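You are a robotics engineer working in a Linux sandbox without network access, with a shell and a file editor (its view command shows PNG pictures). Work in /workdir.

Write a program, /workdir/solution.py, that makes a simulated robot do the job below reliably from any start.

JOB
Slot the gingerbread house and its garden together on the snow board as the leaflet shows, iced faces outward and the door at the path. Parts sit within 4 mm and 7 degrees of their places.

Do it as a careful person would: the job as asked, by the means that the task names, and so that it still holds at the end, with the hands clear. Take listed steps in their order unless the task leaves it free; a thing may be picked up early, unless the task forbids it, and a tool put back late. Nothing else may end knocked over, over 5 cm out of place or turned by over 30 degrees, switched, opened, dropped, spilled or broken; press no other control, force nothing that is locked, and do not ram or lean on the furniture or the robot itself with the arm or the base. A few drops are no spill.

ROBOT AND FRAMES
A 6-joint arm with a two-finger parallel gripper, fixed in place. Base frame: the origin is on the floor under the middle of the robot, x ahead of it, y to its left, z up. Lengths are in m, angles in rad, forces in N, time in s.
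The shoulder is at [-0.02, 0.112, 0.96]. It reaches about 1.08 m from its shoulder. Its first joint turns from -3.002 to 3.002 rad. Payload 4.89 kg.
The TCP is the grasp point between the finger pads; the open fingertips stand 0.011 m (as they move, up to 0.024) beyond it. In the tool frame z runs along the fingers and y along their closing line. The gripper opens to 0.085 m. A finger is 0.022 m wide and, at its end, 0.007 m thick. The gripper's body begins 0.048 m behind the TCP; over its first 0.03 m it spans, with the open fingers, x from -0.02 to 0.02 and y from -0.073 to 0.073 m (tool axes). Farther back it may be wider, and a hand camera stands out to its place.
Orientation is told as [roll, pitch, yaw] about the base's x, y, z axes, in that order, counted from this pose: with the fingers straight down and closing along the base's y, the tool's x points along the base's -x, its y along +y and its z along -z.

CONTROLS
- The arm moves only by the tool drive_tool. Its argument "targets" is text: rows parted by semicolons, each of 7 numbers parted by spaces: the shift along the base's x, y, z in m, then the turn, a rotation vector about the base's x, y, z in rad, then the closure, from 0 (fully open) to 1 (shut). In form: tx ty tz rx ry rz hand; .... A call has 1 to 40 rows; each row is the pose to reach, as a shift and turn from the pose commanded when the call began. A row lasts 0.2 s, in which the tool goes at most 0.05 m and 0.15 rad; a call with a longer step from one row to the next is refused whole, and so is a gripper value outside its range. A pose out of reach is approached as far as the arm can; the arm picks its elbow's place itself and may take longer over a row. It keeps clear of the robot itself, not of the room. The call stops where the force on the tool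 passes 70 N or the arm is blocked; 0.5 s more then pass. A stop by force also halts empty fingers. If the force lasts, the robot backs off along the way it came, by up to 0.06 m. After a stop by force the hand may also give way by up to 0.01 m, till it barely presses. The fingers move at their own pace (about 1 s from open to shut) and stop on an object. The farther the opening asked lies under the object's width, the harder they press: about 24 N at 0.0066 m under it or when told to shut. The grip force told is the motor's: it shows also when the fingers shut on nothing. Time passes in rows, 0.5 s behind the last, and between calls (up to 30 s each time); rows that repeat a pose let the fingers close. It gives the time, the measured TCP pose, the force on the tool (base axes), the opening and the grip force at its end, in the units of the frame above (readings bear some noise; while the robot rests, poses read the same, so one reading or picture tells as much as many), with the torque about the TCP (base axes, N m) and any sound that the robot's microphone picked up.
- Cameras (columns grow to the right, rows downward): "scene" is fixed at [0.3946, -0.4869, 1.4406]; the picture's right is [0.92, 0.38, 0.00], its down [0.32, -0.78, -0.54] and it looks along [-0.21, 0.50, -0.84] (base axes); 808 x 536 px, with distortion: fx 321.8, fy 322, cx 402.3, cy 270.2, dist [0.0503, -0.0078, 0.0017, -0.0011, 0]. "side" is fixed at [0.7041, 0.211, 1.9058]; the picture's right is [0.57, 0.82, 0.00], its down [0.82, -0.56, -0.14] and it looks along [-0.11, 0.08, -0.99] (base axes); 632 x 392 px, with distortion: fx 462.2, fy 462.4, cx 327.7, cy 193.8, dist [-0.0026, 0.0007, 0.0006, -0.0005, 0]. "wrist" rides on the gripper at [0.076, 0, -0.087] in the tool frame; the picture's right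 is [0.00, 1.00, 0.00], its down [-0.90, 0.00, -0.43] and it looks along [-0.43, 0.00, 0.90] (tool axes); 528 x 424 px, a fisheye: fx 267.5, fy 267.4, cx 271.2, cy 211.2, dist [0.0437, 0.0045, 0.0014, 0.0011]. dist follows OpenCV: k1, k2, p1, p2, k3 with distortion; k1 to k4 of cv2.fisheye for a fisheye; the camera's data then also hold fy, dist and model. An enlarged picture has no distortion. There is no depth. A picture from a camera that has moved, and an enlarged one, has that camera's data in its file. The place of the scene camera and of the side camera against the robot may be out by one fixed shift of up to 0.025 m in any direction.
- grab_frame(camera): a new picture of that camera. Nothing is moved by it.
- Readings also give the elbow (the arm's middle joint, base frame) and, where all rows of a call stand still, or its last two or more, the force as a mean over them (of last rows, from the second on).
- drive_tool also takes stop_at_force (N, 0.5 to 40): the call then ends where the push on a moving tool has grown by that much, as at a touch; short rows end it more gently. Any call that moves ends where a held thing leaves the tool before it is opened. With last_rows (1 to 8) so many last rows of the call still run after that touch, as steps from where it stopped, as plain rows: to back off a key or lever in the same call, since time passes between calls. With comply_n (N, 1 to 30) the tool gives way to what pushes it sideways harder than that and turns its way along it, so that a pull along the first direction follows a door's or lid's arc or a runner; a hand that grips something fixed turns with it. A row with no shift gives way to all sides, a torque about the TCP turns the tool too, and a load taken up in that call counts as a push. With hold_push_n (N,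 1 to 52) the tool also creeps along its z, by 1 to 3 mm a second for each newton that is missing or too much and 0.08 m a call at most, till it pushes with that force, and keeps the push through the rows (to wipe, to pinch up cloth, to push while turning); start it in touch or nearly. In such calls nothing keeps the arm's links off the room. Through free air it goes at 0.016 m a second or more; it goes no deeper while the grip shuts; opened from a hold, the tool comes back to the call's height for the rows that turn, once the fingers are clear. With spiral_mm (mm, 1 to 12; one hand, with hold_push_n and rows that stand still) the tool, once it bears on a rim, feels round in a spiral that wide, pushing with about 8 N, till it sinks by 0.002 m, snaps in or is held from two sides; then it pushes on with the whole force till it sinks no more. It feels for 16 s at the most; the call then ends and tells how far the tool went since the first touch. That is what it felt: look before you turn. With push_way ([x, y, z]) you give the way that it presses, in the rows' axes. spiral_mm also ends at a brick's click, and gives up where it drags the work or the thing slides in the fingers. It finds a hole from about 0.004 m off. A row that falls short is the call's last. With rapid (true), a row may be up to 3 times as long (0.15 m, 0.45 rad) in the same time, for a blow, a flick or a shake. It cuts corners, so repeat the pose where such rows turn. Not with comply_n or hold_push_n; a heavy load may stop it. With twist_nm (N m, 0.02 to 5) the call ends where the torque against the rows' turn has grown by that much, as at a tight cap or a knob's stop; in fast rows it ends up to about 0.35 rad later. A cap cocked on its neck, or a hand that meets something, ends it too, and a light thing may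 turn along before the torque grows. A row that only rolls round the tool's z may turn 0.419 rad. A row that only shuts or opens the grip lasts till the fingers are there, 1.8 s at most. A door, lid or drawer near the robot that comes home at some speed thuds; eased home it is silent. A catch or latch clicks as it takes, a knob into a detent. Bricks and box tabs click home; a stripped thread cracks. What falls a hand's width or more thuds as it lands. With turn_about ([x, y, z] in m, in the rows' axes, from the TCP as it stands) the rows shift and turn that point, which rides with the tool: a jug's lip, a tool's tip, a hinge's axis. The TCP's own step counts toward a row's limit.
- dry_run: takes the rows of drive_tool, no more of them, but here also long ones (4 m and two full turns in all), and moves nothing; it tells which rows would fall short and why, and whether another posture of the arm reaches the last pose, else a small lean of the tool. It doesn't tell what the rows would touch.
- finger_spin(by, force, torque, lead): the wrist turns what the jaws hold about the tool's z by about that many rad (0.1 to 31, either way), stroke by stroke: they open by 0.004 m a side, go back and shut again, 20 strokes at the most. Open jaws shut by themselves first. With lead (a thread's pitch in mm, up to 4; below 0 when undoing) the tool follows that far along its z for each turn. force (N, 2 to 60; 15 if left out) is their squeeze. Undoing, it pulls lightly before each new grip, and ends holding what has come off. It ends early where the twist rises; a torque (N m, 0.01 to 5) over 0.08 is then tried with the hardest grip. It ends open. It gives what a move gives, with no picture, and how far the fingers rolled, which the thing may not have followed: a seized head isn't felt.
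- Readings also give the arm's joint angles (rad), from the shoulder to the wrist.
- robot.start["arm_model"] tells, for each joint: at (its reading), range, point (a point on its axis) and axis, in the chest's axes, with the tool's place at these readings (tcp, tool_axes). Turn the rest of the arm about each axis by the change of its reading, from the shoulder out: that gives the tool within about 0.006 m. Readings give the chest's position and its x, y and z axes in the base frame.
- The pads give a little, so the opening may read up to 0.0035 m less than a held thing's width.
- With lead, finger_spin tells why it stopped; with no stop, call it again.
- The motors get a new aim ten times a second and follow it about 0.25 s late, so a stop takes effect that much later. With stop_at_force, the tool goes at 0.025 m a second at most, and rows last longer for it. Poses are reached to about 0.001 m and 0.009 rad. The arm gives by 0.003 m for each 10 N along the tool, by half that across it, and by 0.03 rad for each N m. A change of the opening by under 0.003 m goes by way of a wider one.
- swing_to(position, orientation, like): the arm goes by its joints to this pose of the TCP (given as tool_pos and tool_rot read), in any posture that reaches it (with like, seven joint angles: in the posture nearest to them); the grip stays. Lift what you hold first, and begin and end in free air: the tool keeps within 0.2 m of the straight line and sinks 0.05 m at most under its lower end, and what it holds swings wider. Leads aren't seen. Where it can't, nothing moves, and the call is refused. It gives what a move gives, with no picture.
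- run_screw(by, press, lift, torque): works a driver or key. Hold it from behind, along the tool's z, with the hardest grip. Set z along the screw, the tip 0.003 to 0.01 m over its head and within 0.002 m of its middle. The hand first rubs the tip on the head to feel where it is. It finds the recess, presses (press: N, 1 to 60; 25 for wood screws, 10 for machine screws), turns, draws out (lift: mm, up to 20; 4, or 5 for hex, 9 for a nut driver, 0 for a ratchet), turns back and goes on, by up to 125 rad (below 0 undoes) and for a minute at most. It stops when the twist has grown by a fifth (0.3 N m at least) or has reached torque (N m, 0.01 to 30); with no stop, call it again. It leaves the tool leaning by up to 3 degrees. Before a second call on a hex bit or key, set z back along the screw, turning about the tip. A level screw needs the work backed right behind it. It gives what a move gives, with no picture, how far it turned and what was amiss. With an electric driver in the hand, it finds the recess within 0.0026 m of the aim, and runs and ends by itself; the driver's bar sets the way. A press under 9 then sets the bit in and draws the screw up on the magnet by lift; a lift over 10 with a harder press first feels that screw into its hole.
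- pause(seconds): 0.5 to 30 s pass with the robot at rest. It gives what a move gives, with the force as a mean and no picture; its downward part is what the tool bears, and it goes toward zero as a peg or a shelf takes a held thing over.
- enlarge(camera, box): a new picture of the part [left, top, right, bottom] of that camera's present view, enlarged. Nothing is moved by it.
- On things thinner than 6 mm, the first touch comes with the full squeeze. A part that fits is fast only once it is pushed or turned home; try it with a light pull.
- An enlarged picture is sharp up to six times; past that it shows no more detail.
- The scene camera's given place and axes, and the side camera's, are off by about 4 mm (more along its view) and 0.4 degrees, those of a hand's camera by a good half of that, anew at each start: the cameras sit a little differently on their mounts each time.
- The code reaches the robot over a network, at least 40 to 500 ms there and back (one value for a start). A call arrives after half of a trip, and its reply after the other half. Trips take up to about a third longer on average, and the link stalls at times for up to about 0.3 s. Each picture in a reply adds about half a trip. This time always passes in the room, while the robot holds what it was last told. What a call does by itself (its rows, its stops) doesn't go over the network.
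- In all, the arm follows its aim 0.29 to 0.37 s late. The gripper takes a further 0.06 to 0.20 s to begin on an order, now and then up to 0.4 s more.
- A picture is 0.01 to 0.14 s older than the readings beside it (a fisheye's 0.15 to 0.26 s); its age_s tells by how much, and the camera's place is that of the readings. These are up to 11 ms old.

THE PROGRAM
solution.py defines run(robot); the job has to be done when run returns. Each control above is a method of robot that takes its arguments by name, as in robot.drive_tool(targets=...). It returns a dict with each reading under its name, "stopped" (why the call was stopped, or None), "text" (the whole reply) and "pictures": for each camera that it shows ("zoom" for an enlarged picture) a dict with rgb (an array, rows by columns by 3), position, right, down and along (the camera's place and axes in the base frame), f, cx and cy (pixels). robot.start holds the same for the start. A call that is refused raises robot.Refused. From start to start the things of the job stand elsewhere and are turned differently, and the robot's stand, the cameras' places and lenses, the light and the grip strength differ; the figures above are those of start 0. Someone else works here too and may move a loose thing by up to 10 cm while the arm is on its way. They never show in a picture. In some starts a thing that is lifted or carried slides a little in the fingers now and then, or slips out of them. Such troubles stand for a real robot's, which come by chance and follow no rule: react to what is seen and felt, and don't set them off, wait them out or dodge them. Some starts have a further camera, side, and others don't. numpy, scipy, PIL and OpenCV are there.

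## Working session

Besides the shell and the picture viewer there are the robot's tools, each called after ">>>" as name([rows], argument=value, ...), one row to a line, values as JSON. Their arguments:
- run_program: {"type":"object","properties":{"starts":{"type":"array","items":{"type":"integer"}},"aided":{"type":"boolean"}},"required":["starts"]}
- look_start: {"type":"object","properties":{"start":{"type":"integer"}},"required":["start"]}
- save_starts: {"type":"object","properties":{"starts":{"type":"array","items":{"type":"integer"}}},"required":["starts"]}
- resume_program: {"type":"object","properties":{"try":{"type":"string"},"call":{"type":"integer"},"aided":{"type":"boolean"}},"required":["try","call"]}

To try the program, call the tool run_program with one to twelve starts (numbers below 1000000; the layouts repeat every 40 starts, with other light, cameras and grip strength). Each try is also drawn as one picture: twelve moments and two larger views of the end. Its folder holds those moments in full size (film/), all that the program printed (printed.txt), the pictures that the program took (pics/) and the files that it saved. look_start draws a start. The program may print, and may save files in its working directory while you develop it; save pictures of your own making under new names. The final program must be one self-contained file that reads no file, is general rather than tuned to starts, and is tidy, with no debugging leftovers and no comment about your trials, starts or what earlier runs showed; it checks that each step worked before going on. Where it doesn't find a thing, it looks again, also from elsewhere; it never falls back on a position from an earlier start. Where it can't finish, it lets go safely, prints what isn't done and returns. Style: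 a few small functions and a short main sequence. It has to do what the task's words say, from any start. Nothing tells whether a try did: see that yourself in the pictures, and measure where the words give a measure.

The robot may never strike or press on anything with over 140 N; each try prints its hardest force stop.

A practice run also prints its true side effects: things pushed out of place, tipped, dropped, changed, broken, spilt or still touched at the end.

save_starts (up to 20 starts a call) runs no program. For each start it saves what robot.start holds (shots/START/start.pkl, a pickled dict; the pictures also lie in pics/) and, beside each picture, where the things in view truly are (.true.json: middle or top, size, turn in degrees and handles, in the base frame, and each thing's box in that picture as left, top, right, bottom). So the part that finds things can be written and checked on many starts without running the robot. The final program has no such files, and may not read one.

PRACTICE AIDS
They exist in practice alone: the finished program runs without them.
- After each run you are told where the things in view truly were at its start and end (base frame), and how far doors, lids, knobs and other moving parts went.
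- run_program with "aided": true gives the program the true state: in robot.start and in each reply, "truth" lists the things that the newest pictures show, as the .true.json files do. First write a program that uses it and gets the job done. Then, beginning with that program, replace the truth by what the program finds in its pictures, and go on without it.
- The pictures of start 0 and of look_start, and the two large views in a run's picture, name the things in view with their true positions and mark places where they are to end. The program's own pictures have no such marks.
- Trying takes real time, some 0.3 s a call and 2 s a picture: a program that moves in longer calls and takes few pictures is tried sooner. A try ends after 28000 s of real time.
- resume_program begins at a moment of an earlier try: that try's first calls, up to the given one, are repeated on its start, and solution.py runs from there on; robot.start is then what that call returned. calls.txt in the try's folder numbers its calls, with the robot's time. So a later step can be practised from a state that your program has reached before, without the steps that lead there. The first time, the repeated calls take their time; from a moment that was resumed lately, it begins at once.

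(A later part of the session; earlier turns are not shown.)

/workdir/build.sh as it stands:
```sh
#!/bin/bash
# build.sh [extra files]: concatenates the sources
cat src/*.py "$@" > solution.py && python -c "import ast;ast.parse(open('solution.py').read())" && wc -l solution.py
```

View /workdir/tmp_m.png

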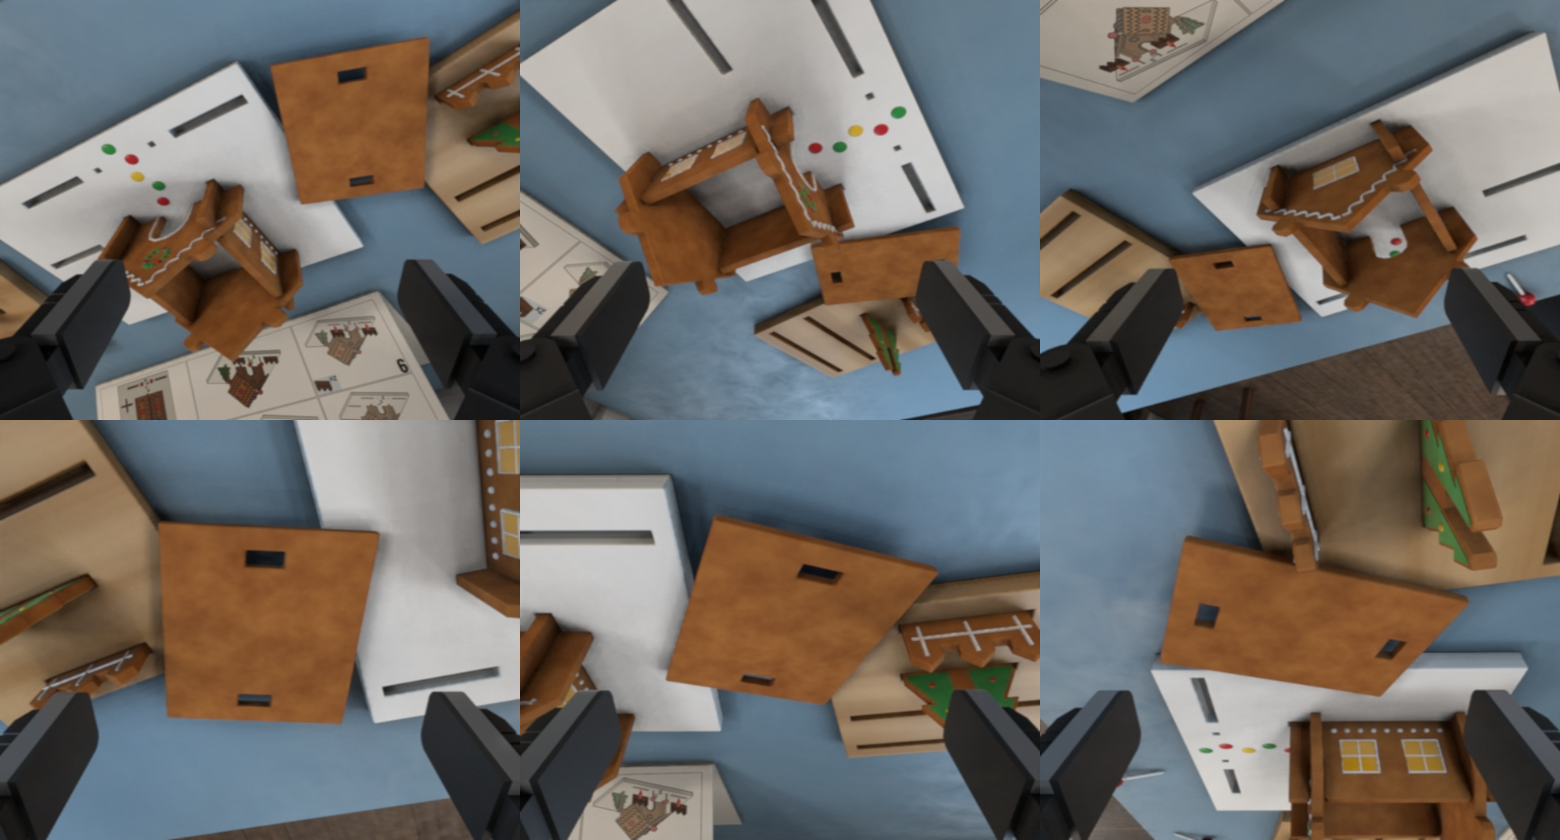

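```bash
cd /workdir && ./build.sh && grep -c "_FORCE" solution.py; awk 'length>120' solution.py | wc -l; cp solution.py final_a.py
```

```text
1833 solution.py
0
0
```

>>> run_program(starts=[114,115,116,117,118,119,120,121,122,123])

```text
start 114: the program ran to its end; ended at 1011 s after 488 calls; force stops 0; side effects: none; picture: runs/040_start114/film.png
truly, at the start (base frame, m): gingerbread side wall middle [0.814, 0.431, 0.782], turned -90.0 degrees; gingerbread door gable middle [0.864, 0.431, 0.801], turned -90.0 degrees; gingerbread roof panel middle [0.855, 0.613, 0.752], turned -1.0 degrees; gingerbread fence middle [0.714, 0.431, 0.767], turned -90.0 degrees; forked fir half middle [0.764, 0.431, 0.783], turned -90.0 degrees; red lollipop middle [0.718, 0.515, 0.755], turned -71.0 degrees; gingerbread side wall middle [0.823, -0.045, 0.782], turned -93.0 degrees; gingerbread window gable middle [0.873, -0.048, 0.801], turned -93.0 degrees; gingerbread roof panel middle [0.817, -0.238, 0.752], turned -163.0 degrees; gingerbread fence middle [0.723, -0.039, 0.767], turned -93.0 degrees; pointed fir half middle [0.773, -0.042, 0.785], turned -93.0 degrees; red lollipop middle [0.637, -0.027, 0.746], turned 10.0 degrees; peppermint stick middle [0.673, -0.237, 0.754], turned 29.0 degrees
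truly, at the end (base frame, m): gingerbread side wall middle [0.824, 0.264, 0.782], turned 180.0 degrees; gingerbread door gable middle [0.777, 0.223, 0.812], turned -90.0 degrees; gingerbread roof panel middle [0.825, 0.267, 0.841], turned 90.0 degrees; gingerbread fence middle [0.708, 0.296, 0.767], turned -90.0 degrees; forked fir half middle [0.78, 0.104, 0.783], turned -90.0 degrees; red lollipop middle [0.709, 0.25, 0.772], turned -9.0 degrees; gingerbread side wall middle [0.824, 0.18, 0.782], turned 0.0 degrees; gingerbread window gable middle [0.872, 0.223, 0.812], turned 90.0 degrees; gingerbread roof panel middle [0.825, 0.179, 0.841], turned -90.0 degrees; gingerbread fence middle [0.708, 0.146, 0.767], turned -90.0 degrees; pointed fir half middle [0.78, 0.104, 0.796], turned 180.0 degrees; red lollipop middle [0.708, 0.198, 0.772], turned 61.0 degrees; peppermint stick middle [0.825, 0.223, 0.874], turned 90.0 degrees; grooved snow board middle [0.79, 0.2, 0.748], turned -90.0 degrees; biscuit rack middle [0.798, -0.044, 0.748], turned -93.0 degrees; biscuit rack middle [0.789, 0.431, 0.748], turned -90.0 degrees

start 115: the program ran to its end; ended at 1137 s after 514 calls; force stops 0; side effects: none; picture: runs/040_start115/film.png
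truly, at the start (base frame, m): gingerbread side wall middle [0.747, 0.503, 0.782], turned -84.0 degrees; gingerbread door gable middle [0.797, 0.508, 0.801], turned -84.0 degrees; gingerbread roof panel middle [0.828, 0.705, 0.752], turned 18.0 degrees; gingerbread fence middle [0.648, 0.491, 0.767], turned -84.0 degrees; forked fir half middle [0.698, 0.497, 0.783], turned -84.0 degrees; red lollipop middle [0.57, 0.413, 0.746], turned 153.0 degrees; gingerbread side wall middle [0.8, -0.006, 0.782], turned -87.0 degrees; gingerbread window gable middle [0.85, -0.004, 0.801], turned -87.0 degrees; gingerbread roof panel middle [0.759, -0.196, 0.752], turned 171.0 degrees; gingerbread fence middle [0.7, -0.01, 0.767], turned -87.0 degrees; pointed fir half middle [0.75, -0.008, 0.785], turned -87.0 degrees; red lollipop middle [0.576, 0.136, 0.746], turned -161.0 degrees; peppermint stick middle [0.588, -0.018, 0.754], turned -5.0 degrees; grooved snow board middle [0.74, 0.25, 0.748], turned -90.0 degrees; wooden rest middle [0.588, -0.018, 0.747], turned -6.0 degrees; biscuit rack middle [0.775, -0.007, 0.748], turned -87.0 degrees
truly, at the end (base frame, m): gingerbread side wall middle [0.773, 0.314, 0.782], turned -180.0 degrees; gingerbread door gable middle [0.727, 0.272, 0.812], turned -90.0 degrees; gingerbread roof panel middle [0.774, 0.316, 0.841], turned 91.0 degrees; gingerbread fence middle [0.658, 0.347, 0.767], turned -90.0 degrees; forked fir half middle [0.73, 0.153, 0.783], turned -90.0 degrees; red lollipop middle [0.658, 0.299, 0.773], turned 149.0 degrees; gingerbread side wall middle [0.774, 0.23, 0.782], turned 0.0 degrees; gingerbread window gable middle [0.821, 0.273, 0.812], turned 90.0 degrees; gingerbread roof panel middle [0.775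, 0.228, 0.841], turned -89.0 degrees; gingerbread fence middle [0.658, 0.197, 0.767], turned -90.0 degrees; pointed fir half middle [0.73, 0.153, 0.796], turned 0.0 degrees; red lollipop middle [0.659, 0.247, 0.772], turned 165.0 degrees; peppermint stick middle [0.774, 0.272, 0.874], turned 90.0 degrees; grooved snow board middle [0.74, 0.25, 0.748], turned -90.0 degrees; wooden rest middle [0.588, -0.018, 0.747], turned -6.0 degrees; biscuit rack middle [0.775, -0.007, 0.748], turned -87.0 degrees

start 116: the program ran to its end; ended at 906 s after 477 calls; force stops 0; side effects: none; picture: runs/040_start116/film.png
truly, at the start (base frame, m): gingerbread side wall middle [0.604, 0.388, 0.782], turned -88.0 degrees; gingerbread door gable middle [0.654, 0.39, 0.801], turned -88.0 degrees; gingerbread roof panel middle [0.71, 0.591, 0.752], turned -125.0 degrees; gingerbread fence middle [0.504, 0.385, 0.767], turned -88.0 degrees; forked fir half middle [0.554, 0.387, 0.783], turned -88.0 degrees; red lollipop middle [0.417, 0.099, 0.746], turned 108.0 degrees; gingerbread side wall middle [0.599, -0.081, 0.782], turned -89.0 degrees; gingerbread window gable middle [0.649, -0.08, 0.801], turned -89.0 degrees; gingerbread roof panel middle [0.647, -0.292, 0.752], turned 78.0 degrees; gingerbread fence middle [0.499, -0.083, 0.767], turned -89.0 degrees; pointed fir half middle [0.549, -0.082, 0.785], turned -89.0 degrees; red lollipop middle [0.792, -0.057, 0.746], turned -159.0 degrees; peppermint stick middle [0.437, -0.255, 0.754], turned -17.0 degrees; grooved snow board middle [0.59, 0.15, 0.748], turned -90.0 degrees; biscuit rack middle [0.579, 0.388, 0.748], turned -88.0 degrees
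truly, at the end (base frame, m): gingerbread side wall middle [0.623, 0.214, 0.782], turned 180.0 degrees; gingerbread door gable middle [0.576, 0.172, 0.812], turned -90.0 degrees; gingerbread roof panel middle [0.624, 0.216, 0.841], turned 90.0 degrees; gingerbread fence middle [0.508, 0.248, 0.767], turned -90.0 degrees; forked fir half middle [0.579, 0.054, 0.784], turned -90.0 degrees; red lollipop middle [0.508, 0.198, 0.772], turned 58.0 degrees; gingerbread side wall middle [0.623, 0.13, 0.782], turned 0.0 degrees; gingerbread window gable middle [0.671, 0.172, 0.812], turned 90.0 degrees; gingerbread roof panel middle [0.623, 0.128, 0.841], turned -90.0 degrees; gingerbread fence middle [0.508, 0.098, 0.767], turned -90.0 degrees; pointed fir half middle [0.579, 0.054, 0.796], turned 0.0 degrees; red lollipop middle [0.508, 0.146, 0.772], turned 166.0 degrees; peppermint stick middle [0.624, 0.172, 0.874], turned 90.0 degrees; grooved snow board middle [0.59, 0.15, 0.748], turned -90.0 degrees; biscuit rack middle [0.574, -0.082, 0.748], turned -89.0 degrees; biscuit rack middle [0.579, 0.388, 0.748], turned -88.0 degrees

start 117: the program ran to its end; ended at 948 s after 508 calls; force stops 0; side effects: none; picture: runs/040_start117/film.png
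truly, at the start (base frame, m): gingerbread side wall middle [0.741, 0.498, 0.782], turned -106.0 degrees; gingerbread door gable middle [0.789, 0.484, 0.801], turned -106.0 degrees; gingerbread roof panel middle [0.943, 0.563, 0.752], turned 148.0 degrees; gingerbread fence middle [0.645, 0.526, 0.767], turned -106.0 degrees; forked fir half middle [0.693, 0.512, 0.783], turned -106.0 degrees; red lollipop middle [0.808, 0.707, 0.746], turned 76.0 degrees; gingerbread side wall middle [0.848, 0.001, 0.782], turned -88.0 degrees; gingerbread window gable middle [0.898, 0.003, 0.801], turned -88.0 degrees; gingerbread roof panel middle [0.819, -0.215, 0.752], turned 5.0 degrees; gingerbread fence middle [0.748, -0.002, 0.767], turned -88.0 degrees; pointed fir half middle [0.798, 0.0, 0.785], turned -88.0 degrees; red lollipop middle [0.63, 0.3, 0.746], turned -66.0 degrees; peppermint stick middle [0.659, -0.181, 0.754], turned 23.0 degrees; wooden rest middle [0.659, -0.181, 0.747], turned 23.0 degrees
truly, at the end (base frame, m): gingerbread side wall middle [0.824, 0.314, 0.782], turned -180.0 degrees; gingerbread door gable middle [0.777, 0.272, 0.812], turned -90.0 degrees; gingerbread roof panel middle [0.824, 0.316, 0.841], turned 90.0 degrees; gingerbread fence middle [0.708, 0.346, 0.767], turned -90.0 degrees; forked fir half middle [0.78, 0.153, 0.783], turned 90.0 degrees; red lollipop middle [0.709, 0.3, 0.772], turned 142.0 degrees; gingerbread side wall middle [0.824, 0.23, 0.782], turned 0.0 degrees; gingerbread window gable middle [0.871, 0.272, 0.812], turned 90.0 degrees; gingerbread roof panel middle [0.823, 0.228, 0.841], turned -90.0 degrees; gingerbread fence middle [0.708, 0.198, 0.767], turned -90.0 degrees; pointed fir half middle [0.781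, 0.152, 0.796], turned 0.0 degrees; red lollipop middle [0.707, 0.247, 0.773], turned -180.0 degrees; peppermint stick middle [0.824, 0.272, 0.874], turned -90.0 degrees; grooved snow board middle [0.79, 0.25, 0.748], turned -90.0 degrees; biscuit rack middle [0.823, 0.001, 0.748], turned -88.0 degrees; biscuit rack middle [0.717, 0.505, 0.748], turned -106.0 degrees

start 118: the program ran to its end; ended at 1100 s after 599 calls; force stops 0; side effects: none; picture: runs/040_start118/film.png
truly, at the start (base frame, m): gingerbread side wall middle [0.668, 0.599, 0.782], turned -83.0 degrees; gingerbread door gable middle [0.718, 0.606, 0.801], turned -83.0 degrees; gingerbread roof panel middle [0.59, 0.796, 0.752], turned -172.0 degrees; gingerbread fence middle [0.569, 0.587, 0.767], turned -83.0 degrees; forked fir half middle [0.618, 0.593, 0.783], turned -83.0 degrees; red lollipop middle [0.484, 0.39, 0.746], turned -82.0 degrees; gingerbread side wall middle [0.65, 0.107, 0.782], turned -90.0 degrees; gingerbread window gable middle [0.7, 0.107, 0.801], turned -90.0 degrees; gingerbread roof panel middle [0.736, -0.06, 0.752], turned 97.0 degrees; gingerbread fence middle [0.55, 0.107, 0.767], turned -90.0 degrees; pointed fir half middle [0.6, 0.107, 0.785], turned -90.0 degrees; red lollipop middle [0.829, 0.17, 0.746], turned -28.0 degrees; peppermint stick middle [0.483, -0.073, 0.754], turned 4.0 degrees
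truly, at the end (base frame, m): gingerbread side wall middle [0.674, 0.414, 0.782], turned -180.0 degrees; gingerbread door gable middle [0.626, 0.372, 0.812], turned -90.0 degrees; gingerbread roof panel middle [0.674, 0.416, 0.841], turned 90.0 degrees; gingerbread fence middle [0.558, 0.448, 0.767], turned -90.0 degrees; forked fir half middle [0.629, 0.254, 0.784], turned -90.0 degrees; red lollipop middle [0.558, 0.398, 0.772], turned 14.0 degrees; gingerbread side wall middle [0.673, 0.33, 0.782], turned 0.0 degrees; gingerbread window gable middle [0.721, 0.372, 0.812], turned 90.0 degrees; gingerbread roof panel middle [0.674, 0.328, 0.841], turned -90.0 degrees; gingerbread fence middle [0.558, 0.298, 0.767], turned -90.0 degrees; pointed fir half middle [0.629, 0.254, 0.796], turned 180.0 degrees; red lollipop middle [0.559, 0.346, 0.772], turned 74.0 degrees; peppermint stick middle [0.674, 0.372, 0.874], turned -90.0 degrees; grooved snow board middle [0.64, 0.35, 0.748], turned -90.0 degrees; biscuit rack middle [0.625, 0.107, 0.748], turned -90.0 degrees; biscuit rack middle [0.643, 0.596, 0.748], turned -83.0 degrees

start 119: the program ran to its end; ended at 819 s after 458 calls; force stops 0; side effects: none; picture: runs/040_start119/film.png
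truly, at the start (base frame, m): gingerbread side wall middle [0.698, 0.54, 0.782], turned -76.0 degrees; gingerbread door gable middle [0.747, 0.552, 0.801], turned -76.0 degrees; gingerbread roof panel middle [0.726, 0.74, 0.752], turned 43.0 degrees; gingerbread fence middle [0.601, 0.516, 0.767], turned -76.0 degrees; forked fir half middle [0.65, 0.528, 0.783], turned -76.0 degrees; red lollipop middle [0.508, 0.45, 0.746], turned -41.0 degrees; gingerbread side wall middle [0.692, -0.007, 0.782], turned -92.0 degrees; gingerbread window gable middle [0.742, -0.009, 0.801], turned -92.0 degrees; gingerbread roof panel middle [0.735, -0.234, 0.752], turned 119.0 degrees; gingerbread fence middle [0.592, -0.004, 0.767], turned -92.0 degrees; pointed fir half middle [0.642, -0.005, 0.785], turned -92.0 degrees; red lollipop middle [0.472, 0.125, 0.746], turned 90.0 degrees; peppermint stick middle [0.477, -0.106, 0.754], turned 6.0 degrees; biscuit rack middle [0.667, -0.006, 0.748], turned -92.0 degrees; wooden rest middle [0.477, -0.106, 0.747], turned 6.0 degrees; grooved snow board middle [0.64, 0.25, 0.748], turned -90.0 degrees
truly, at the end (base frame, m): gingerbread side wall middle [0.674, 0.314, 0.782], turned -180.0 degrees; gingerbread door gable middle [0.627, 0.272, 0.812], turned -90.0 degrees; gingerbread roof panel middle [0.674, 0.316, 0.841], turned 90.0 degrees; gingerbread fence middle [0.558, 0.347, 0.767], turned -90.0 degrees; forked fir half middle [0.63, 0.153, 0.783], turned -90.0 degrees; red lollipop middle [0.558, 0.298, 0.772], turned 73.0 degrees; gingerbread side wall middle [0.674, 0.23, 0.782], turned 0.0 degrees; gingerbread window gable middle [0.721, 0.272, 0.812], turned 90.0 degrees; gingerbread roof panel middle [0.673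, 0.228, 0.841], turned -90.0 degrees; gingerbread fence middle [0.558, 0.197, 0.767], turned -90.0 degrees; pointed fir half middle [0.63, 0.154, 0.796], turned -180.0 degrees; red lollipop middle [0.557, 0.245, 0.772], turned 89.0 degrees; peppermint stick middle [0.674, 0.272, 0.874], turned 90.0 degrees; grooved snow board middle [0.64, 0.25, 0.748], turned -90.0 degrees; biscuit rack middle [0.667, -0.006, 0.748], turned -92.0 degrees; wooden rest middle [0.477, -0.106, 0.747], turned 5.0 degrees

start 120: the program ran to its end; ended at 929 s after 511 calls; force stops 0; side effects: none; picture: runs/040_start120/film.png
truly, at the start (base frame, m): gingerbread side wall middle [0.69, 0.536, 0.782], turned -90.0 degrees; gingerbread door gable middle [0.74, 0.537, 0.801], turned -90.0 degrees; gingerbread roof panel middle [0.587, 0.762, 0.752], turned 35.0 degrees; gingerbread fence middle [0.59, 0.536, 0.767], turned -90.0 degrees; forked fir half middle [0.64, 0.536, 0.783], turned -90.0 degrees; red lollipop middle [0.504, 0.516, 0.746], turned 148.0 degrees; gingerbread side wall middle [0.679, 0.067, 0.782], turned -86.0 degrees; gingerbread window gable middle [0.729, 0.07, 0.801], turned -86.0 degrees; gingerbread roof panel middle [0.678, -0.165, 0.752], turned 33.0 degrees; gingerbread fence middle [0.58, 0.06, 0.767], turned -86.0 degrees; pointed fir half middle [0.63, 0.063, 0.785], turned -86.0 degrees; red lollipop middle [0.652, -0.027, 0.746], turned -152.0 degrees; peppermint stick middle [0.559, -0.127, 0.754], turned -13.0 degrees; grooved snow board middle [0.64, 0.3, 0.748], turned -90.0 degrees; biscuit rack middle [0.665, 0.536, 0.748], turned -90.0 degrees; biscuit rack middle [0.654, 0.065, 0.748], turned -86.0 degrees
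truly, at the end (base frame, m): gingerbread side wall middle [0.675, 0.364, 0.782], turned -180.0 degrees; gingerbread door gable middle [0.628, 0.322, 0.812], turned -90.0 degrees; gingerbread roof panel middle [0.675, 0.366, 0.841], turned 90.0 degrees; gingerbread fence middle [0.558, 0.398, 0.767], turned -90.0 degrees; forked fir half middle [0.63, 0.203, 0.783], turned 90.0 degrees; red lollipop middle [0.56, 0.347, 0.772], turned 145.0 degrees; gingerbread side wall middle [0.675, 0.28, 0.782], turned 0.0 degrees; gingerbread window gable middle [0.722, 0.322, 0.812], turned 90.0 degrees; gingerbread roof panel middle [0.674, 0.278, 0.841], turned -90.0 degrees; gingerbread fence middle [0.558, 0.247, 0.767], turned -90.0 degrees; pointed fir half middle [0.631, 0.202, 0.796], turned 0.0 degrees; red lollipop middle [0.559, 0.295, 0.772], turned 177.0 degrees; peppermint stick middle [0.674, 0.322, 0.874], turned 90.0 degrees; grooved snow board middle [0.64, 0.3, 0.748], turned -90.0 degrees; biscuit rack middle [0.654, 0.066, 0.748], turned -87.0 degrees; biscuit rack middle [0.665, 0.536, 0.748], turned -90.0 degrees

start 121: the program ran to its end; ended at 1072 s after 581 calls; force stops 0; side effects: none; picture: runs/040_start121/film.png
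truly, at the start (base frame, m): gingerbread side wall middle [0.763, 0.533, 0.782], turned -94.0 degrees; gingerbread door gable middle [0.813, 0.53, 0.801], turned -94.0 degrees; gingerbread roof panel middle [0.706, 0.734, 0.752], turned -20.0 degrees; gingerbread fence middle [0.664, 0.54, 0.767], turned -94.0 degrees; forked fir half middle [0.714, 0.537, 0.783], turned -94.0 degrees; red lollipop middle [0.626, 0.578, 0.746], turned 33.0 degrees; gingerbread side wall middle [0.655, 0.063, 0.782], turned -86.0 degrees; gingerbread window gable middle [0.705, 0.067, 0.801], turned -86.0 degrees; gingerbread roof panel middle [0.788, -0.132, 0.752], turned -77.0 degrees; gingerbread fence middle [0.555, 0.056, 0.767], turned -86.0 degrees; pointed fir half middle [0.605, 0.06, 0.785], turned -86.0 degrees; red lollipop middle [0.672, -0.079, 0.746], turned -156.0 degrees; peppermint stick middle [0.531, -0.099, 0.754], turned -12.0 degrees; biscuit rack middle [0.63, 0.062, 0.748], turned -86.0 degrees; grooved snow board middle [0.69, 0.3, 0.748], turned -90.0 degrees; wooden rest middle [0.531, -0.099, 0.747], turned -12.0 degrees
truly, at the end (base frame, m): gingerbread side wall middle [0.724, 0.364, 0.782], turned -180.0 degrees; gingerbread door gable middle [0.677, 0.322, 0.812], turned -90.0 degrees; gingerbread roof panel middle [0.724, 0.366, 0.841], turned 90.0 degrees; gingerbread fence middle [0.608, 0.398, 0.767], turned -90.0 degrees; forked fir half middle [0.68, 0.202, 0.783], turned -90.0 degrees; red lollipop middle [0.609, 0.347, 0.773], turned -14.0 degrees; gingerbread side wall middle [0.724, 0.28, 0.782], turned 0.0 degrees; gingerbread window gable middle [0.771, 0.321, 0.812], turned 90.0 degrees; gingerbread roof panel middle [0.725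, 0.278, 0.841], turned -90.0 degrees; gingerbread fence middle [0.608, 0.246, 0.767], turned -90.0 degrees; pointed fir half middle [0.68, 0.202, 0.796], turned 0.0 degrees; red lollipop middle [0.607, 0.295, 0.772], turned -179.0 degrees; peppermint stick middle [0.724, 0.322, 0.874], turned 90.0 degrees; grooved snow board middle [0.69, 0.3, 0.748], turned -90.0 degrees; biscuit rack middle [0.63, 0.062, 0.748], turned -86.0 degrees; biscuit rack middle [0.739, 0.535, 0.748], turned -94.0 degrees

start 122: the program ran to its end; ended at 1263 s after 575 calls; force stops 0; side effects: none; picture: runs/040_start122/film.png
truly, at the start (base frame, m): gingerbread side wall middle [0.661, 0.453, 0.782], turned -82.0 degrees; gingerbread door gable middle [0.71, 0.46, 0.801], turned -82.0 degrees; gingerbread roof panel middle [0.584, 0.642, 0.752], turned 41.0 degrees; gingerbread fence middle [0.562, 0.439, 0.767], turned -82.0 degrees; forked fir half middle [0.611, 0.446, 0.783], turned -82.0 degrees; red lollipop middle [0.777, 0.48, 0.746], turned -5.0 degrees; gingerbread side wall middle [0.754, -0.062, 0.782], turned -77.0 degrees; gingerbread window gable middle [0.803, -0.051, 0.801], turned -77.0 degrees; gingerbread roof panel middle [0.701, -0.276, 0.752], turned -31.0 degrees; gingerbread fence middle [0.657, -0.085, 0.767], turned -77.0 degrees; pointed fir half middle [0.706, -0.074, 0.785], turned -77.0 degrees; red lollipop middle [0.558, 0.007, 0.746], turned 70.0 degrees; peppermint stick middle [0.56, -0.099, 0.754], turned 13.0 degrees
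truly, at the end (base frame, m): gingerbread side wall middle [0.725, 0.264, 0.782], turned 180.0 degrees; gingerbread door gable middle [0.677, 0.223, 0.812], turned -90.0 degrees; gingerbread roof panel middle [0.724, 0.267, 0.841], turned 90.0 degrees; gingerbread fence middle [0.608, 0.296, 0.767], turned -90.0 degrees; forked fir half middle [0.68, 0.103, 0.783], turned -90.0 degrees; red lollipop middle [0.608, 0.25, 0.772], turned 105.0 degrees; gingerbread side wall middle [0.724, 0.181, 0.782], turned 0.0 degrees; gingerbread window gable middle [0.771, 0.223, 0.812], turned 90.0 degrees; gingerbread roof panel middle [0.723, 0.179, 0.841], turned -90.0 degrees; gingerbread fence middle [0.608, 0.148, 0.767], turned -90.0 degrees; pointed fir half middle [0.681, 0.104, 0.796], turned 0.0 degrees; red lollipop middle [0.609, 0.197, 0.772], turned 76.0 degrees; peppermint stick middle [0.725, 0.223, 0.874], turned -90.0 degrees; grooved snow board middle [0.69, 0.2, 0.748], turned -90.0 degrees; biscuit rack middle [0.636, 0.449, 0.748], turned -82.0 degrees; biscuit rack middle [0.73, -0.068, 0.748], turned -77.0 degrees
Stopped, because the lollipop could not be put in its place.
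Not done: lollipop

start 123: the program ran to its end; ended at 824 s after 472 calls; force stops 0; side effects: none; picture: runs/040_start123/film.png
truly, at the start (base frame, m): gingerbread side wall middle [0.705, 0.423, 0.782], turned -72.0 degrees; gingerbread door gable middle [0.753, 0.438, 0.801], turned -72.0 degrees; gingerbread roof panel middle [0.746, 0.653, 0.752], turned -172.0 degrees; gingerbread fence middle [0.61, 0.393, 0.767], turned -72.0 degrees; forked fir half middle [0.658, 0.408, 0.783], turned -72.0 degrees; red lollipop middle [0.999, 0.384, 0.746], turned 156.0 degrees; gingerbread side wall middle [0.727, -0.088, 0.782], turned -90.0 degrees; gingerbread window gable middle [0.777, -0.087, 0.801], turned -90.0 degrees; gingerbread roof panel middle [0.832, -0.281, 0.752], turned -145.0 degrees; gingerbread fence middle [0.627, -0.089, 0.767], turned -90.0 degrees; pointed fir half middle [0.677, -0.088, 0.785], turned -90.0 degrees; red lollipop middle [0.883, 0.09, 0.746], turned 160.0 degrees; peppermint stick middle [0.568, -0.25, 0.754], turned -6.0 degrees
truly, at the end (base frame, m): gingerbread side wall middle [0.774, 0.214, 0.782], turned -180.0 degrees; gingerbread door gable middle [0.727, 0.172, 0.812], turned -90.0 degrees; gingerbread roof panel middle [0.773, 0.215, 0.841], turned 90.0 degrees; gingerbread fence middle [0.658, 0.247, 0.767], turned -90.0 degrees; forked fir half middle [0.73, 0.052, 0.783], turned -90.0 degrees; red lollipop middle [0.658, 0.198, 0.772], turned 142.0 degrees; gingerbread side wall middle [0.774, 0.13, 0.782], turned 0.0 degrees; gingerbread window gable middle [0.821, 0.171, 0.812], turned 90.0 degrees; gingerbread roof panel middle [0.774, 0.128, 0.841], turned -90.0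 degrees; gingerbread fence middle [0.658, 0.098, 0.767], turned -90.0 degrees; pointed fir half middle [0.73, 0.052, 0.796], turned 0.0 degrees; red lollipop middle [0.658, 0.147, 0.772], turned 165.0 degrees; peppermint stick middle [0.774, 0.171, 0.874], turned -90.0 degrees; grooved snow board middle [0.74, 0.15, 0.748], turned -90.0 degrees; biscuit rack middle [0.702, -0.088, 0.748], turned -90.0 degrees; biscuit rack middle [0.682, 0.415, 0.748], turned -72.0 degrees
```

```bash
cd /workdir; ls runs/040_start122; cut -c1-150 runs/040_start122/calls.txt | tail -150 | awk '{print substr($0,1,110)}' | head -150
```

```text
calls.txt
film
film.png
pics
printed.txt
solution.py
426 915.6 s drive_tool
427 919.4 s drive_tool
428 919.8 s enlarge
429 920.3 s enlarge
430 926.0 s drive_tool
431 926.3 s enlarge
432 926.8 s enlarge
433 929.3 s drive_tool
434 930.6 s drive_tool
435 931.9 s drive_tool
436 933.3 s drive_tool
437 934.6 s drive_tool
438 937.1 s drive_tool
439 939.6 s drive_tool
440 940.0 s enlarge
441 940.5 s enlarge
442 943.1 s drive_tool
443 945.0 s drive_tool
444 948.2 s drive_tool
445 950.3 s drive_tool
446 950.6 s enlarge
447 955.0 s drive_tool
448 956.9 s drive_tool
449 957.3 s enlarge
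450 960.4 s drive_tool
451 964.4 s drive_tool
452 964.8 s enlarge
453 966.6 s drive_tool
454 968.8 s drive_tool
455 971.1 s drive_tool
456 973.2 s drive_tool
457 978.2 s drive_tool
458 978.5 s enlarge
459 979.1 s enlarge
460 984.4 s drive_tool
461 984.7 s enlarge
462 985.3 s enlarge
463 987.9 s drive_tool
464 989.2 s drive_tool
465 990.5 s drive_tool
466 993.0 s drive_tool
467 995.6 s drive_tool
468 995.9 s enlarge
469 996.5 s enlarge
470 998.9 s drive_tool
471 1000.8 s drive_tool
472 1005.0 s drive_tool
473 1007.5 s drive_tool
474 1007.9 s enlarge
475 1012.2 s drive_tool
476 1014.1 s drive_tool
477 1014.5 s enlarge
478 1017.7 s drive_tool
479 1022.6 s drive_tool
480 1022.9 s enlarge
481 1024.8 s drive_tool
482 1026.1 s drive_tool
483 1028.2 s drive_tool
484 1029.6 s drive_tool
485 1031.0 s drive_tool
486 1033.3 s drive_tool
487 1035.4 s drive_tool
488 1041.0 s drive_tool
489 1045.1 s drive_tool
490 1045.5 s enlarge
491 1046.1 s enlarge
492 1051.6 s drive_tool
493 1056.8 s drive_tool
494 1057.1 s enlarge
495 1057.6 s enlarge
496 1060.0 s drive_tool
497 1061.3 s drive_tool
498 1063.8 s drive_tool
499 1066.4 s drive_tool
500 1066.7 s enlarge
501 1067.2 s enlarge
502 1069.5 s drive_tool
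503 1071.4 s drive_tool
504 1075.6 s drive_tool
505 1077.9 s drive_tool
506 1078.2 s enlarge
507 1082.7 s drive_tool
508 1084.6 s drive_tool
509 1085.0 s enlarge
510 1088.3 s drive_tool
511 1088.6 s enlarge
512 1093.0 s drive_tool
513 1095.7 s drive_tool
514 1096.1 s enlarge
515 1101.2 s drive_tool
516 1101.5 s enlarge
517 1106.3 s drive_tool
518 1109.6 s drive_tool
519 1109.9 s enlarge
520 1113.2 s drive_tool
521 1113.5 s enlarge
522 1117.8 s drive_tool
523 1121.0 s drive_tool
524 1121.3 s enlarge
525 1125.8 s drive_tool
526 1126.1 s enlarge
527 1129.8 s drive_tool
528 1132.8 s drive_tool
529 1133.1 s enlarge
530 1135.4 s drive_tool
531 1137.6 s drive_tool
532 1137.9 s grab_frame
533 1141.9 s drive_tool
534 1142.2 s grab_frame
535 1154.7 s drive_tool
536 1157.2 s drive_tool
537 1157.5 s enlarge
538 1161.5 s drive_tool
539 1161.8 s enlarge
540 1165.8 s drive_tool
541 1166.1 s enlarge
542 1170.0 s drive_tool
543 1170.4 s enlarge
544 1192.1 s drive_tool
545 1192.5 s enlarge
546 1196.9 s drive_tool
547 1199.7 s drive_tool
548 1200.0 s enlarge
549 1204.0 s drive_tool
550 1204.3 s enlarge
551 1209.3 s drive_tool
552 1212.0 s drive_tool
553 1212.4 s enlarge
554 1218.9 s drive_tool
555 1223.4 s drive_tool
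556 1223.8 s enlarge
557 1227.1 s drive_tool
558 1227.4 s enlarge
559 1230.9 s drive_tool
560 1231.3 s enlarge
561 1234.9 s drive_tool
562 1235.2 s enlarge
563 1239.1 s drive_tool
564 1239.4 s enlarge
565 1243.2 s drive_tool
566 1243.5 s enlarge
567 1247.1 s drive_tool
568 1247.4 s enlarge
569 1250.8 s drive_tool
570 1251.1 s enlarge
571 1254.9 s drive_tool
572 1255.2 s enlarge
573 1258.9 s drive_tool
574 1259.2 s enlarge
575 1262.7 s drive_tool
```

View /workdir/runs/040_start122/film.png

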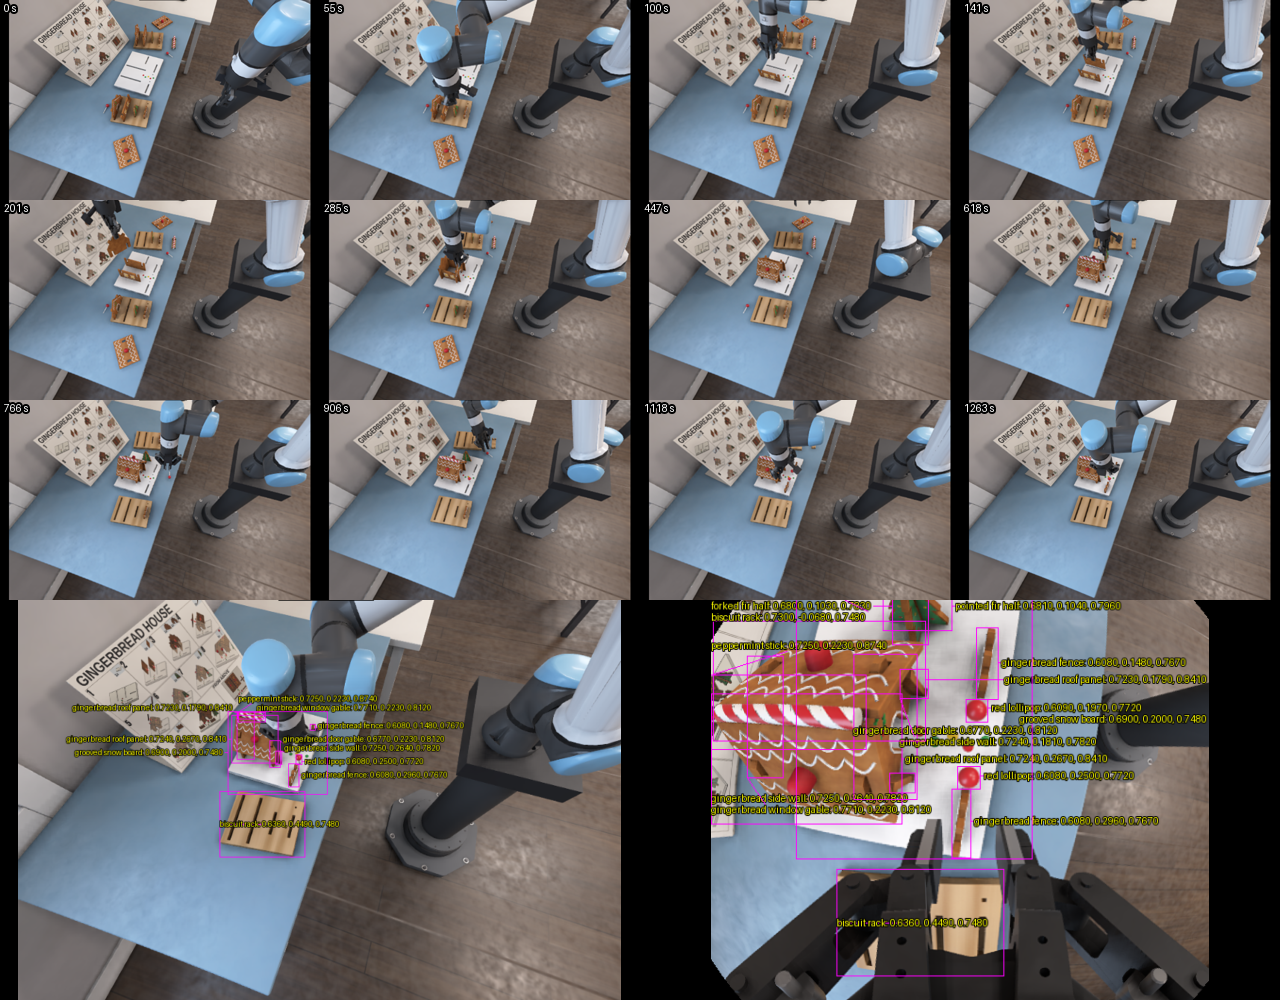

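```bash
cd /workdir && python - <<'E'
import cv2,glob,numpy as np
fs=sorted(glob.glob('runs/040_start122/pics/*.png'),key=lambda f:int(f.split('/')[-1].split('_')[0]))[-28:]
ims=[]
for f in fs:
    im=cv2.resize(cv2.imread(f),(280,230)); cv2.putText(im,f.split('/')[-1],(3,14),0,.5,(0,255,255),1); ims.append(im)
cv2.imwrite('tmp_m.png',np.vstack([np.hstack(ims[i:i+7]) for i in range(0,28,7)]))
E
cat src/g_scout.py
```

```text
# ---------------------------------------------------------------- getting about and keeping track

LOOSE_KINDS = {'roof': 2, 'stick': 1, 'lollipop': 2}


class Dropped(Exception):
    """The held thing has left the fingers."""


class Scout:
    """Moves the hand about among the things, and finds out where they are."""

    def __init__(self, robot):
        self.arm = Arm(robot)
        self.wrist, self.scene = Eye(self.arm, 'wrist'), Eye(self.arm, 'scene')
        self.planner = Planner(self.arm)
        self.things, self.table = self.planner.things, self.planner.table
        self.board = self.top = self.held = self.hold = self.first_hold = self.grip = None
        self.scene_works, self.anchors = False, {}

    def hand(self):
        """Balls that make up the hand and what it holds, in the tool frame."""
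        load = [carried(self.hold, self.held.beads())] if self.held else []
        return np.vstack([gripper_beads(self.arm.width), *load])

    def holds(self, grip):
        return self.arm.squeeze > 0.7 and -2.5 < self.arm.width - grip.width < 2.5

    def check_grip(self):
        if self.held:
            self.held.pose = self.arm.pose @ self.hold
            if not self.holds(self.grip):
                raise Dropped

    def travel(self, target, opening=85):
        """Takes the tool, with what it holds, to the target by a free way; tells whether it got there.

        Empty fingers go in the narrower of their present and their new opening.
        """
        opening = self.arm.opening if self.held else opening
        if opening < self.arm.opening:
            self.arm.open_to(opening)
        way = self.planner.way(self.arm.aim, target, self.hand(), self.held)
        arrived = way is not None and self.arm.move(*way)
        self.check_grip()
        if arrived and opening > self.arm.opening:
            self.arm.open_to(opening)
        return arrived

    def viewpoint(self, point, distance, yaw, lean):
        """A pose from which the hand camera looks at the point, turned and leaning about as asked."""
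        for turn in (0, 15, -15, 30, -30):
            tool = spin(Z, yaw + turn) @ spin(Y, 180 + lean)
            camera = tool @ self.arm.camera
            tool = self.planner.raised(pose(point - distance * camera[:3, 2] - spot(camera)) @ tool)
            if abs(self.arm.posture(tool).roll) < ROLL_LIMIT - 8:
                break
        return tool

    def see(self, point, distance, yaw=0, lean=0, radius=None):
        """A view of the point, from farther off where the hand has no room that near."""
        hand = np.vstack([FINGER_SWEEP, self.hand()])
        for further in (0, 50, 100, 150):
            tool = self.viewpoint(point, distance + further, yaw, lean)
            if self.planner.gap([tool], hand, self.held) >= ROOM and self.travel(tool):
                break
        return self.wrist.look(point if radius else None, radius)

    def views_of(self, thing, facing):
        """Goes to viewpoints that each show the thing anew, best along the axis; yields the views so far."""
        options = [self.viewpoint(thing.middle(), 230, yaw, lean) for yaw in range(0, 360, 45) for lean in (0, -20)]
        options = [tool for tool in options if self.planner.gap([tool], FINGER_SWEEP) >= ROOM]
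        eyes = np.reshape([spot(tool @ self.arm.camera) for tool in options], (-1, 3))
        sights = unit(eyes - thing.middle())
        values = (0.3 + abs(sights @ facing)) * [
            len(in_sight(thing, eye, self.things, carried(tool, gripper_beads(85)))[0])
            * (1 - apart(tool, self.arm.aim)[1] / 500) for tool, eye in zip(options, eyes)]
        views = []
        for _ in range(min(3, len(options))):
            best = np.argmax(values)
            values *= 1 - sights @ sights[best]
            if self.travel(options[best]):
                views.append(self.wrist.look(thing.middle(), thing.radius() + 40))
                yield views

    def on_board(self, x, y, z=-THICK):
        return apply(self.board.pose, (x, y, z))

    def on_table(self, point):
        return np.array([point[0], point[1], self.planner.level])

    def others(self, thing):
        return [other for other in self.things if other is not thing]

    def find_board(self):
        for y in (250, 0, 500, -250):
            centre = self.on_table((700, y))
            around = centre + grid(range(-200, 200, 10), range(-400, 400, 10), [0])
            self.wrist.adapt(self.see(centre, 480, lean=5), around)
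            view = self.wrist.look()
            board = search('board', [view], [], centre, 450, range(-135, -44, 4))
            if board and fit([board], [view], [], (10, 10, 10, 0, 0, 4), reaches=(10, 5, 3)).share > 0.5:
                self.board = board
                self.things.append(board)
                return view
        raise Trouble('the snow board was not found')

    def calibrate(self, views, reaches):
        """Finds the board's place and the hand camera's error from views of the board from several sides."""
        match = fit([self.board], views, [], (10, 10, 10, 0, 0, 4), reaches=reaches, mount_loose=(4,) * 3 + (0.4,) * 3)
        if match.share < 0.6:
            raise Trouble('the views of the snow board do not agree')
        self.table.pose[2, 3] = self.on_board(0, 0)[2]

    def calibrate_scene(self, views):
        """Finds the error of the fixed camera from where it shows board and racks; tells whether that worked."""
        seen = search('board', views, [], self.on_board(0, 0), 260, [heading(self.board.pose[:3, 0])])
        if seen is None:
            return False
        self.scene.mount = inv(views[0].told) @ pose(spot(self.board.pose) - spot(seen.pose)) @ views[0].told
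        fixed = [thing for thing in self.things if thing.kind in ('board', 'rack') or thing.base]
        return [fit(group, views, self.things, (0,) * 6, reaches=reaches, mount_loose=(15,) * 3 + (0.4,) * 3)
                for group, reaches in (([self.board], (8, 5, 3)), (fixed, (3, 1.5, 1, 0.7)))][-1].share > 0.4

    def survey(self):
        wide, fixed, racks = [self.find_board()], [], []
        yaw = heading(self.board.pose[:3, 0])
        close = [self.see(self.on_board(0, 0, 0), distance, yaw + turn, lean, 150)
                 for turn, lean, distance in ((0, 0, 270), (120, -25, 270), (180, 0, 270), (90, 25, 300))]
        wide.append(self.see(self.on_board(0, 130), 350, yaw + 90, 10))
        self.calibrate(close, (8, 5, 3, 1.5, 1))
        self.scene.adapt(self.scene.whole, self.on_board(0, 0) + grid(range(-120, 300, 6), range(-400, 400, 6), [0]))
        for side in (1, -1):
            wide.append(self.see(self.on_board(side * 420, 40), 400, yaw + 90, 10))
            fixed += [self.scene.look(self.on_board(x, 0), 170) for x in (0, -side * 230)]
            rack = search('rack', wide, self.things, self.on_board(side * 260, 0), 220, yaw + np.arange(-32, 33, 4))
            if rack is None:
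                raise Trouble('a rack was not found')
            wide.append(self.see(spot(rack.pose), 300, yaw + 90))
            racks.append((rack, self.wrist.look(apply(rack.pose, (0, 20, 20)), 130)))
        self.calibrate(close + wide, (2, 1, 0.7))
        self.take_stock(racks)
        self.find_table(wide)
        leaflet = search('leaflet', wide, self.things, self.on_board(0, 260), 330, yaw + np.arange(-24, 25, 3))
        self.things += [leaflet] if leaflet else []
        self.find_loose(wide, self.on_board(0, 0), 660)
        self.scene_works = bool(self.calibrate_scene(fixed))

    def take_stock(self, racks):
        """Adds the racks with their plates, and tells the gables apart and the fir halves."""
        firs, gables = [], []
        for rack, view in racks:
            rack.pose[2, 3] = self.board.pose[2, 3]
            plates = stock(rack, view, self.things)
            if plates is None:
                raise Trouble('the plates in a rack were not recognised')
            self.things += [rack, *plates]
            firs.append((fork_in(plates[1], view, self.things), plates[1]))
            gables.append((-window_in(plates[3], view, self.things), plates[3]))
        for kind, pair in (('forked fir', firs), ('door gable', gables)):
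            thing = max(pair, key=lambda entry: entry[0])[1]
            thing.kind, thing.solids = kind, SHAPES[kind]

    def find_table(self, views):
        """Finds the table's outline roughly and its near edge exactly."""
        self.top = table_top(views, self.on_board(0, 0))
        self.table.pose = self.board.pose @ shift(0, apply(inv(self.board.pose), self.top.corners)[:, 1].min(), -THICK)
        fit([self.table], views, self.things, (0, 8, 0, 0, 0, 1), reaches=(12, 6, 3, 1.5))

    def find_loose(self, views, centre, half):
        """Adds those of the roofs, the stick and the lollipops that are still missing and show in the views."""
        for kind, count in LOOSE_KINDS.items():
            for _ in range(count - sum(thing.kind == kind for thing in self.things)):
                thing = search(kind, views, self.things, centre, half, within=self.top)
                if thing and examine(thing, views, self.things, self.table) > 0.15:
                    self.things.append(thing)
                    if kind == 'stick' and not any(other.kind == 'rest' for other in self.things):
                        self.things.append(Thing('rest', frame(self.on_table(spot(thing.pose)), thing.pose[:3, 2], Z)))

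    def stations(self, near):
        """Points on the table that cover it, the nearest first."""
        points = [self.on_board(x, y) for x in range(-420, 421, 210) for y in (-80, 160)]
        return sorted(points, key=lambda point: norm(point - near))

    def look_for(self, kind):
        """Looks over the whole table till all loose things of that kind are known."""
        for turn, centre in product((0, 70), self.stations(self.on_board(420, 0))):
            if sum(thing.kind == kind for thing in self.things) < LOOSE_KINDS.get(kind, 0):
                self.find_loose([self.see(centre, 340, heading(centre) + turn, 10)], centre, 300)

    def relocate(self, thing, guesses=()):
        """Finds a thing that fell or was moved: round its last place, at the guessed poses, then all over the table."""
        last, others = thing.pose, self.others(thing)
        for centre in [self.on_table(thing.middle()), *self.stations(thing.middle())]:
            views = [self.see(centre, 340, heading(centre) + turn, -8, 210) for turn in (-135, -45, 45, 135)]
            rough = [Thing(thing.kind, where) for where in fallen_poses(thing, views, others, centre)]
            rivals = [Thing(thing.kind, where) for where in [last, *guesses, *[found.pose for found in rough]]]
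            if thing.kind not in ('stick', 'lollipop'):
                rivals += [Thing(thing.kind, turned_over(found, axis)) for found in rough
                           for axis in ((X, Y, Z) if thing.kind == 'roof' else [Z])]
            matches = [examine_fallen(rival, views, others, self.table) for rival in rivals]
            match, rival = max(zip(matches, rivals), key=lambda pair: pair[0].hits * pair[0].share)
            if match.share > 0.25:
                thing.pose, thing.base, thing.lift = rival.pose, None, 26 * Z
                if self.confirm(thing):
                    return
        raise Trouble('the %s was not found again' % thing.kind)

    def confirm(self, thing):
        """Looks closely at a thing that was found again; tells whether it is there."""
        *_, views = [], *self.views_of(thing, thing.pose[:3, 2] if thing.kind not in ('stick', 'lollipop') else Z)
        if not views or examine_fallen(thing, views, self.others(thing), self.table).share < 0.45:
            return False
        if not iced_as_believed(thing, views, self.others(thing)):
            thing.pose = turned_over(thing, Y)
        return True

    def track(self, base, view):
        """Makes up for the slight error with which the base, and what stands in it, appears in this view."""
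        before, base.pose = base.pose, self.anchors.setdefault(base, base.pose)
        match = fit([base], [view], self.things, (0.4, 0.4, 0, 0, 0, 0.15), reaches=(1.5, 1, 0.7))
        for thing in self.things:
            if thing.base is base:
                thing.pose = base.pose @ inv(before) @ thing.pose
        return match

    def check_base(self, base):
        """Looks whether the board or a rack has been moved, and follows it."""
        views = [self.see(spot(base.pose), 380, heading(base.pose[:3, 0]) + turn, 10) for turn in (45, 135)]
        group = [base] + [thing for thing in self.things if thing.base is base]
        follow(group, views, self.things, base.pose, (1, 1, 0, 0, 0, 0.5), [(110, 110, 0, 0, 0, 25)], 5)
        self.anchors[base] = base.pose
```

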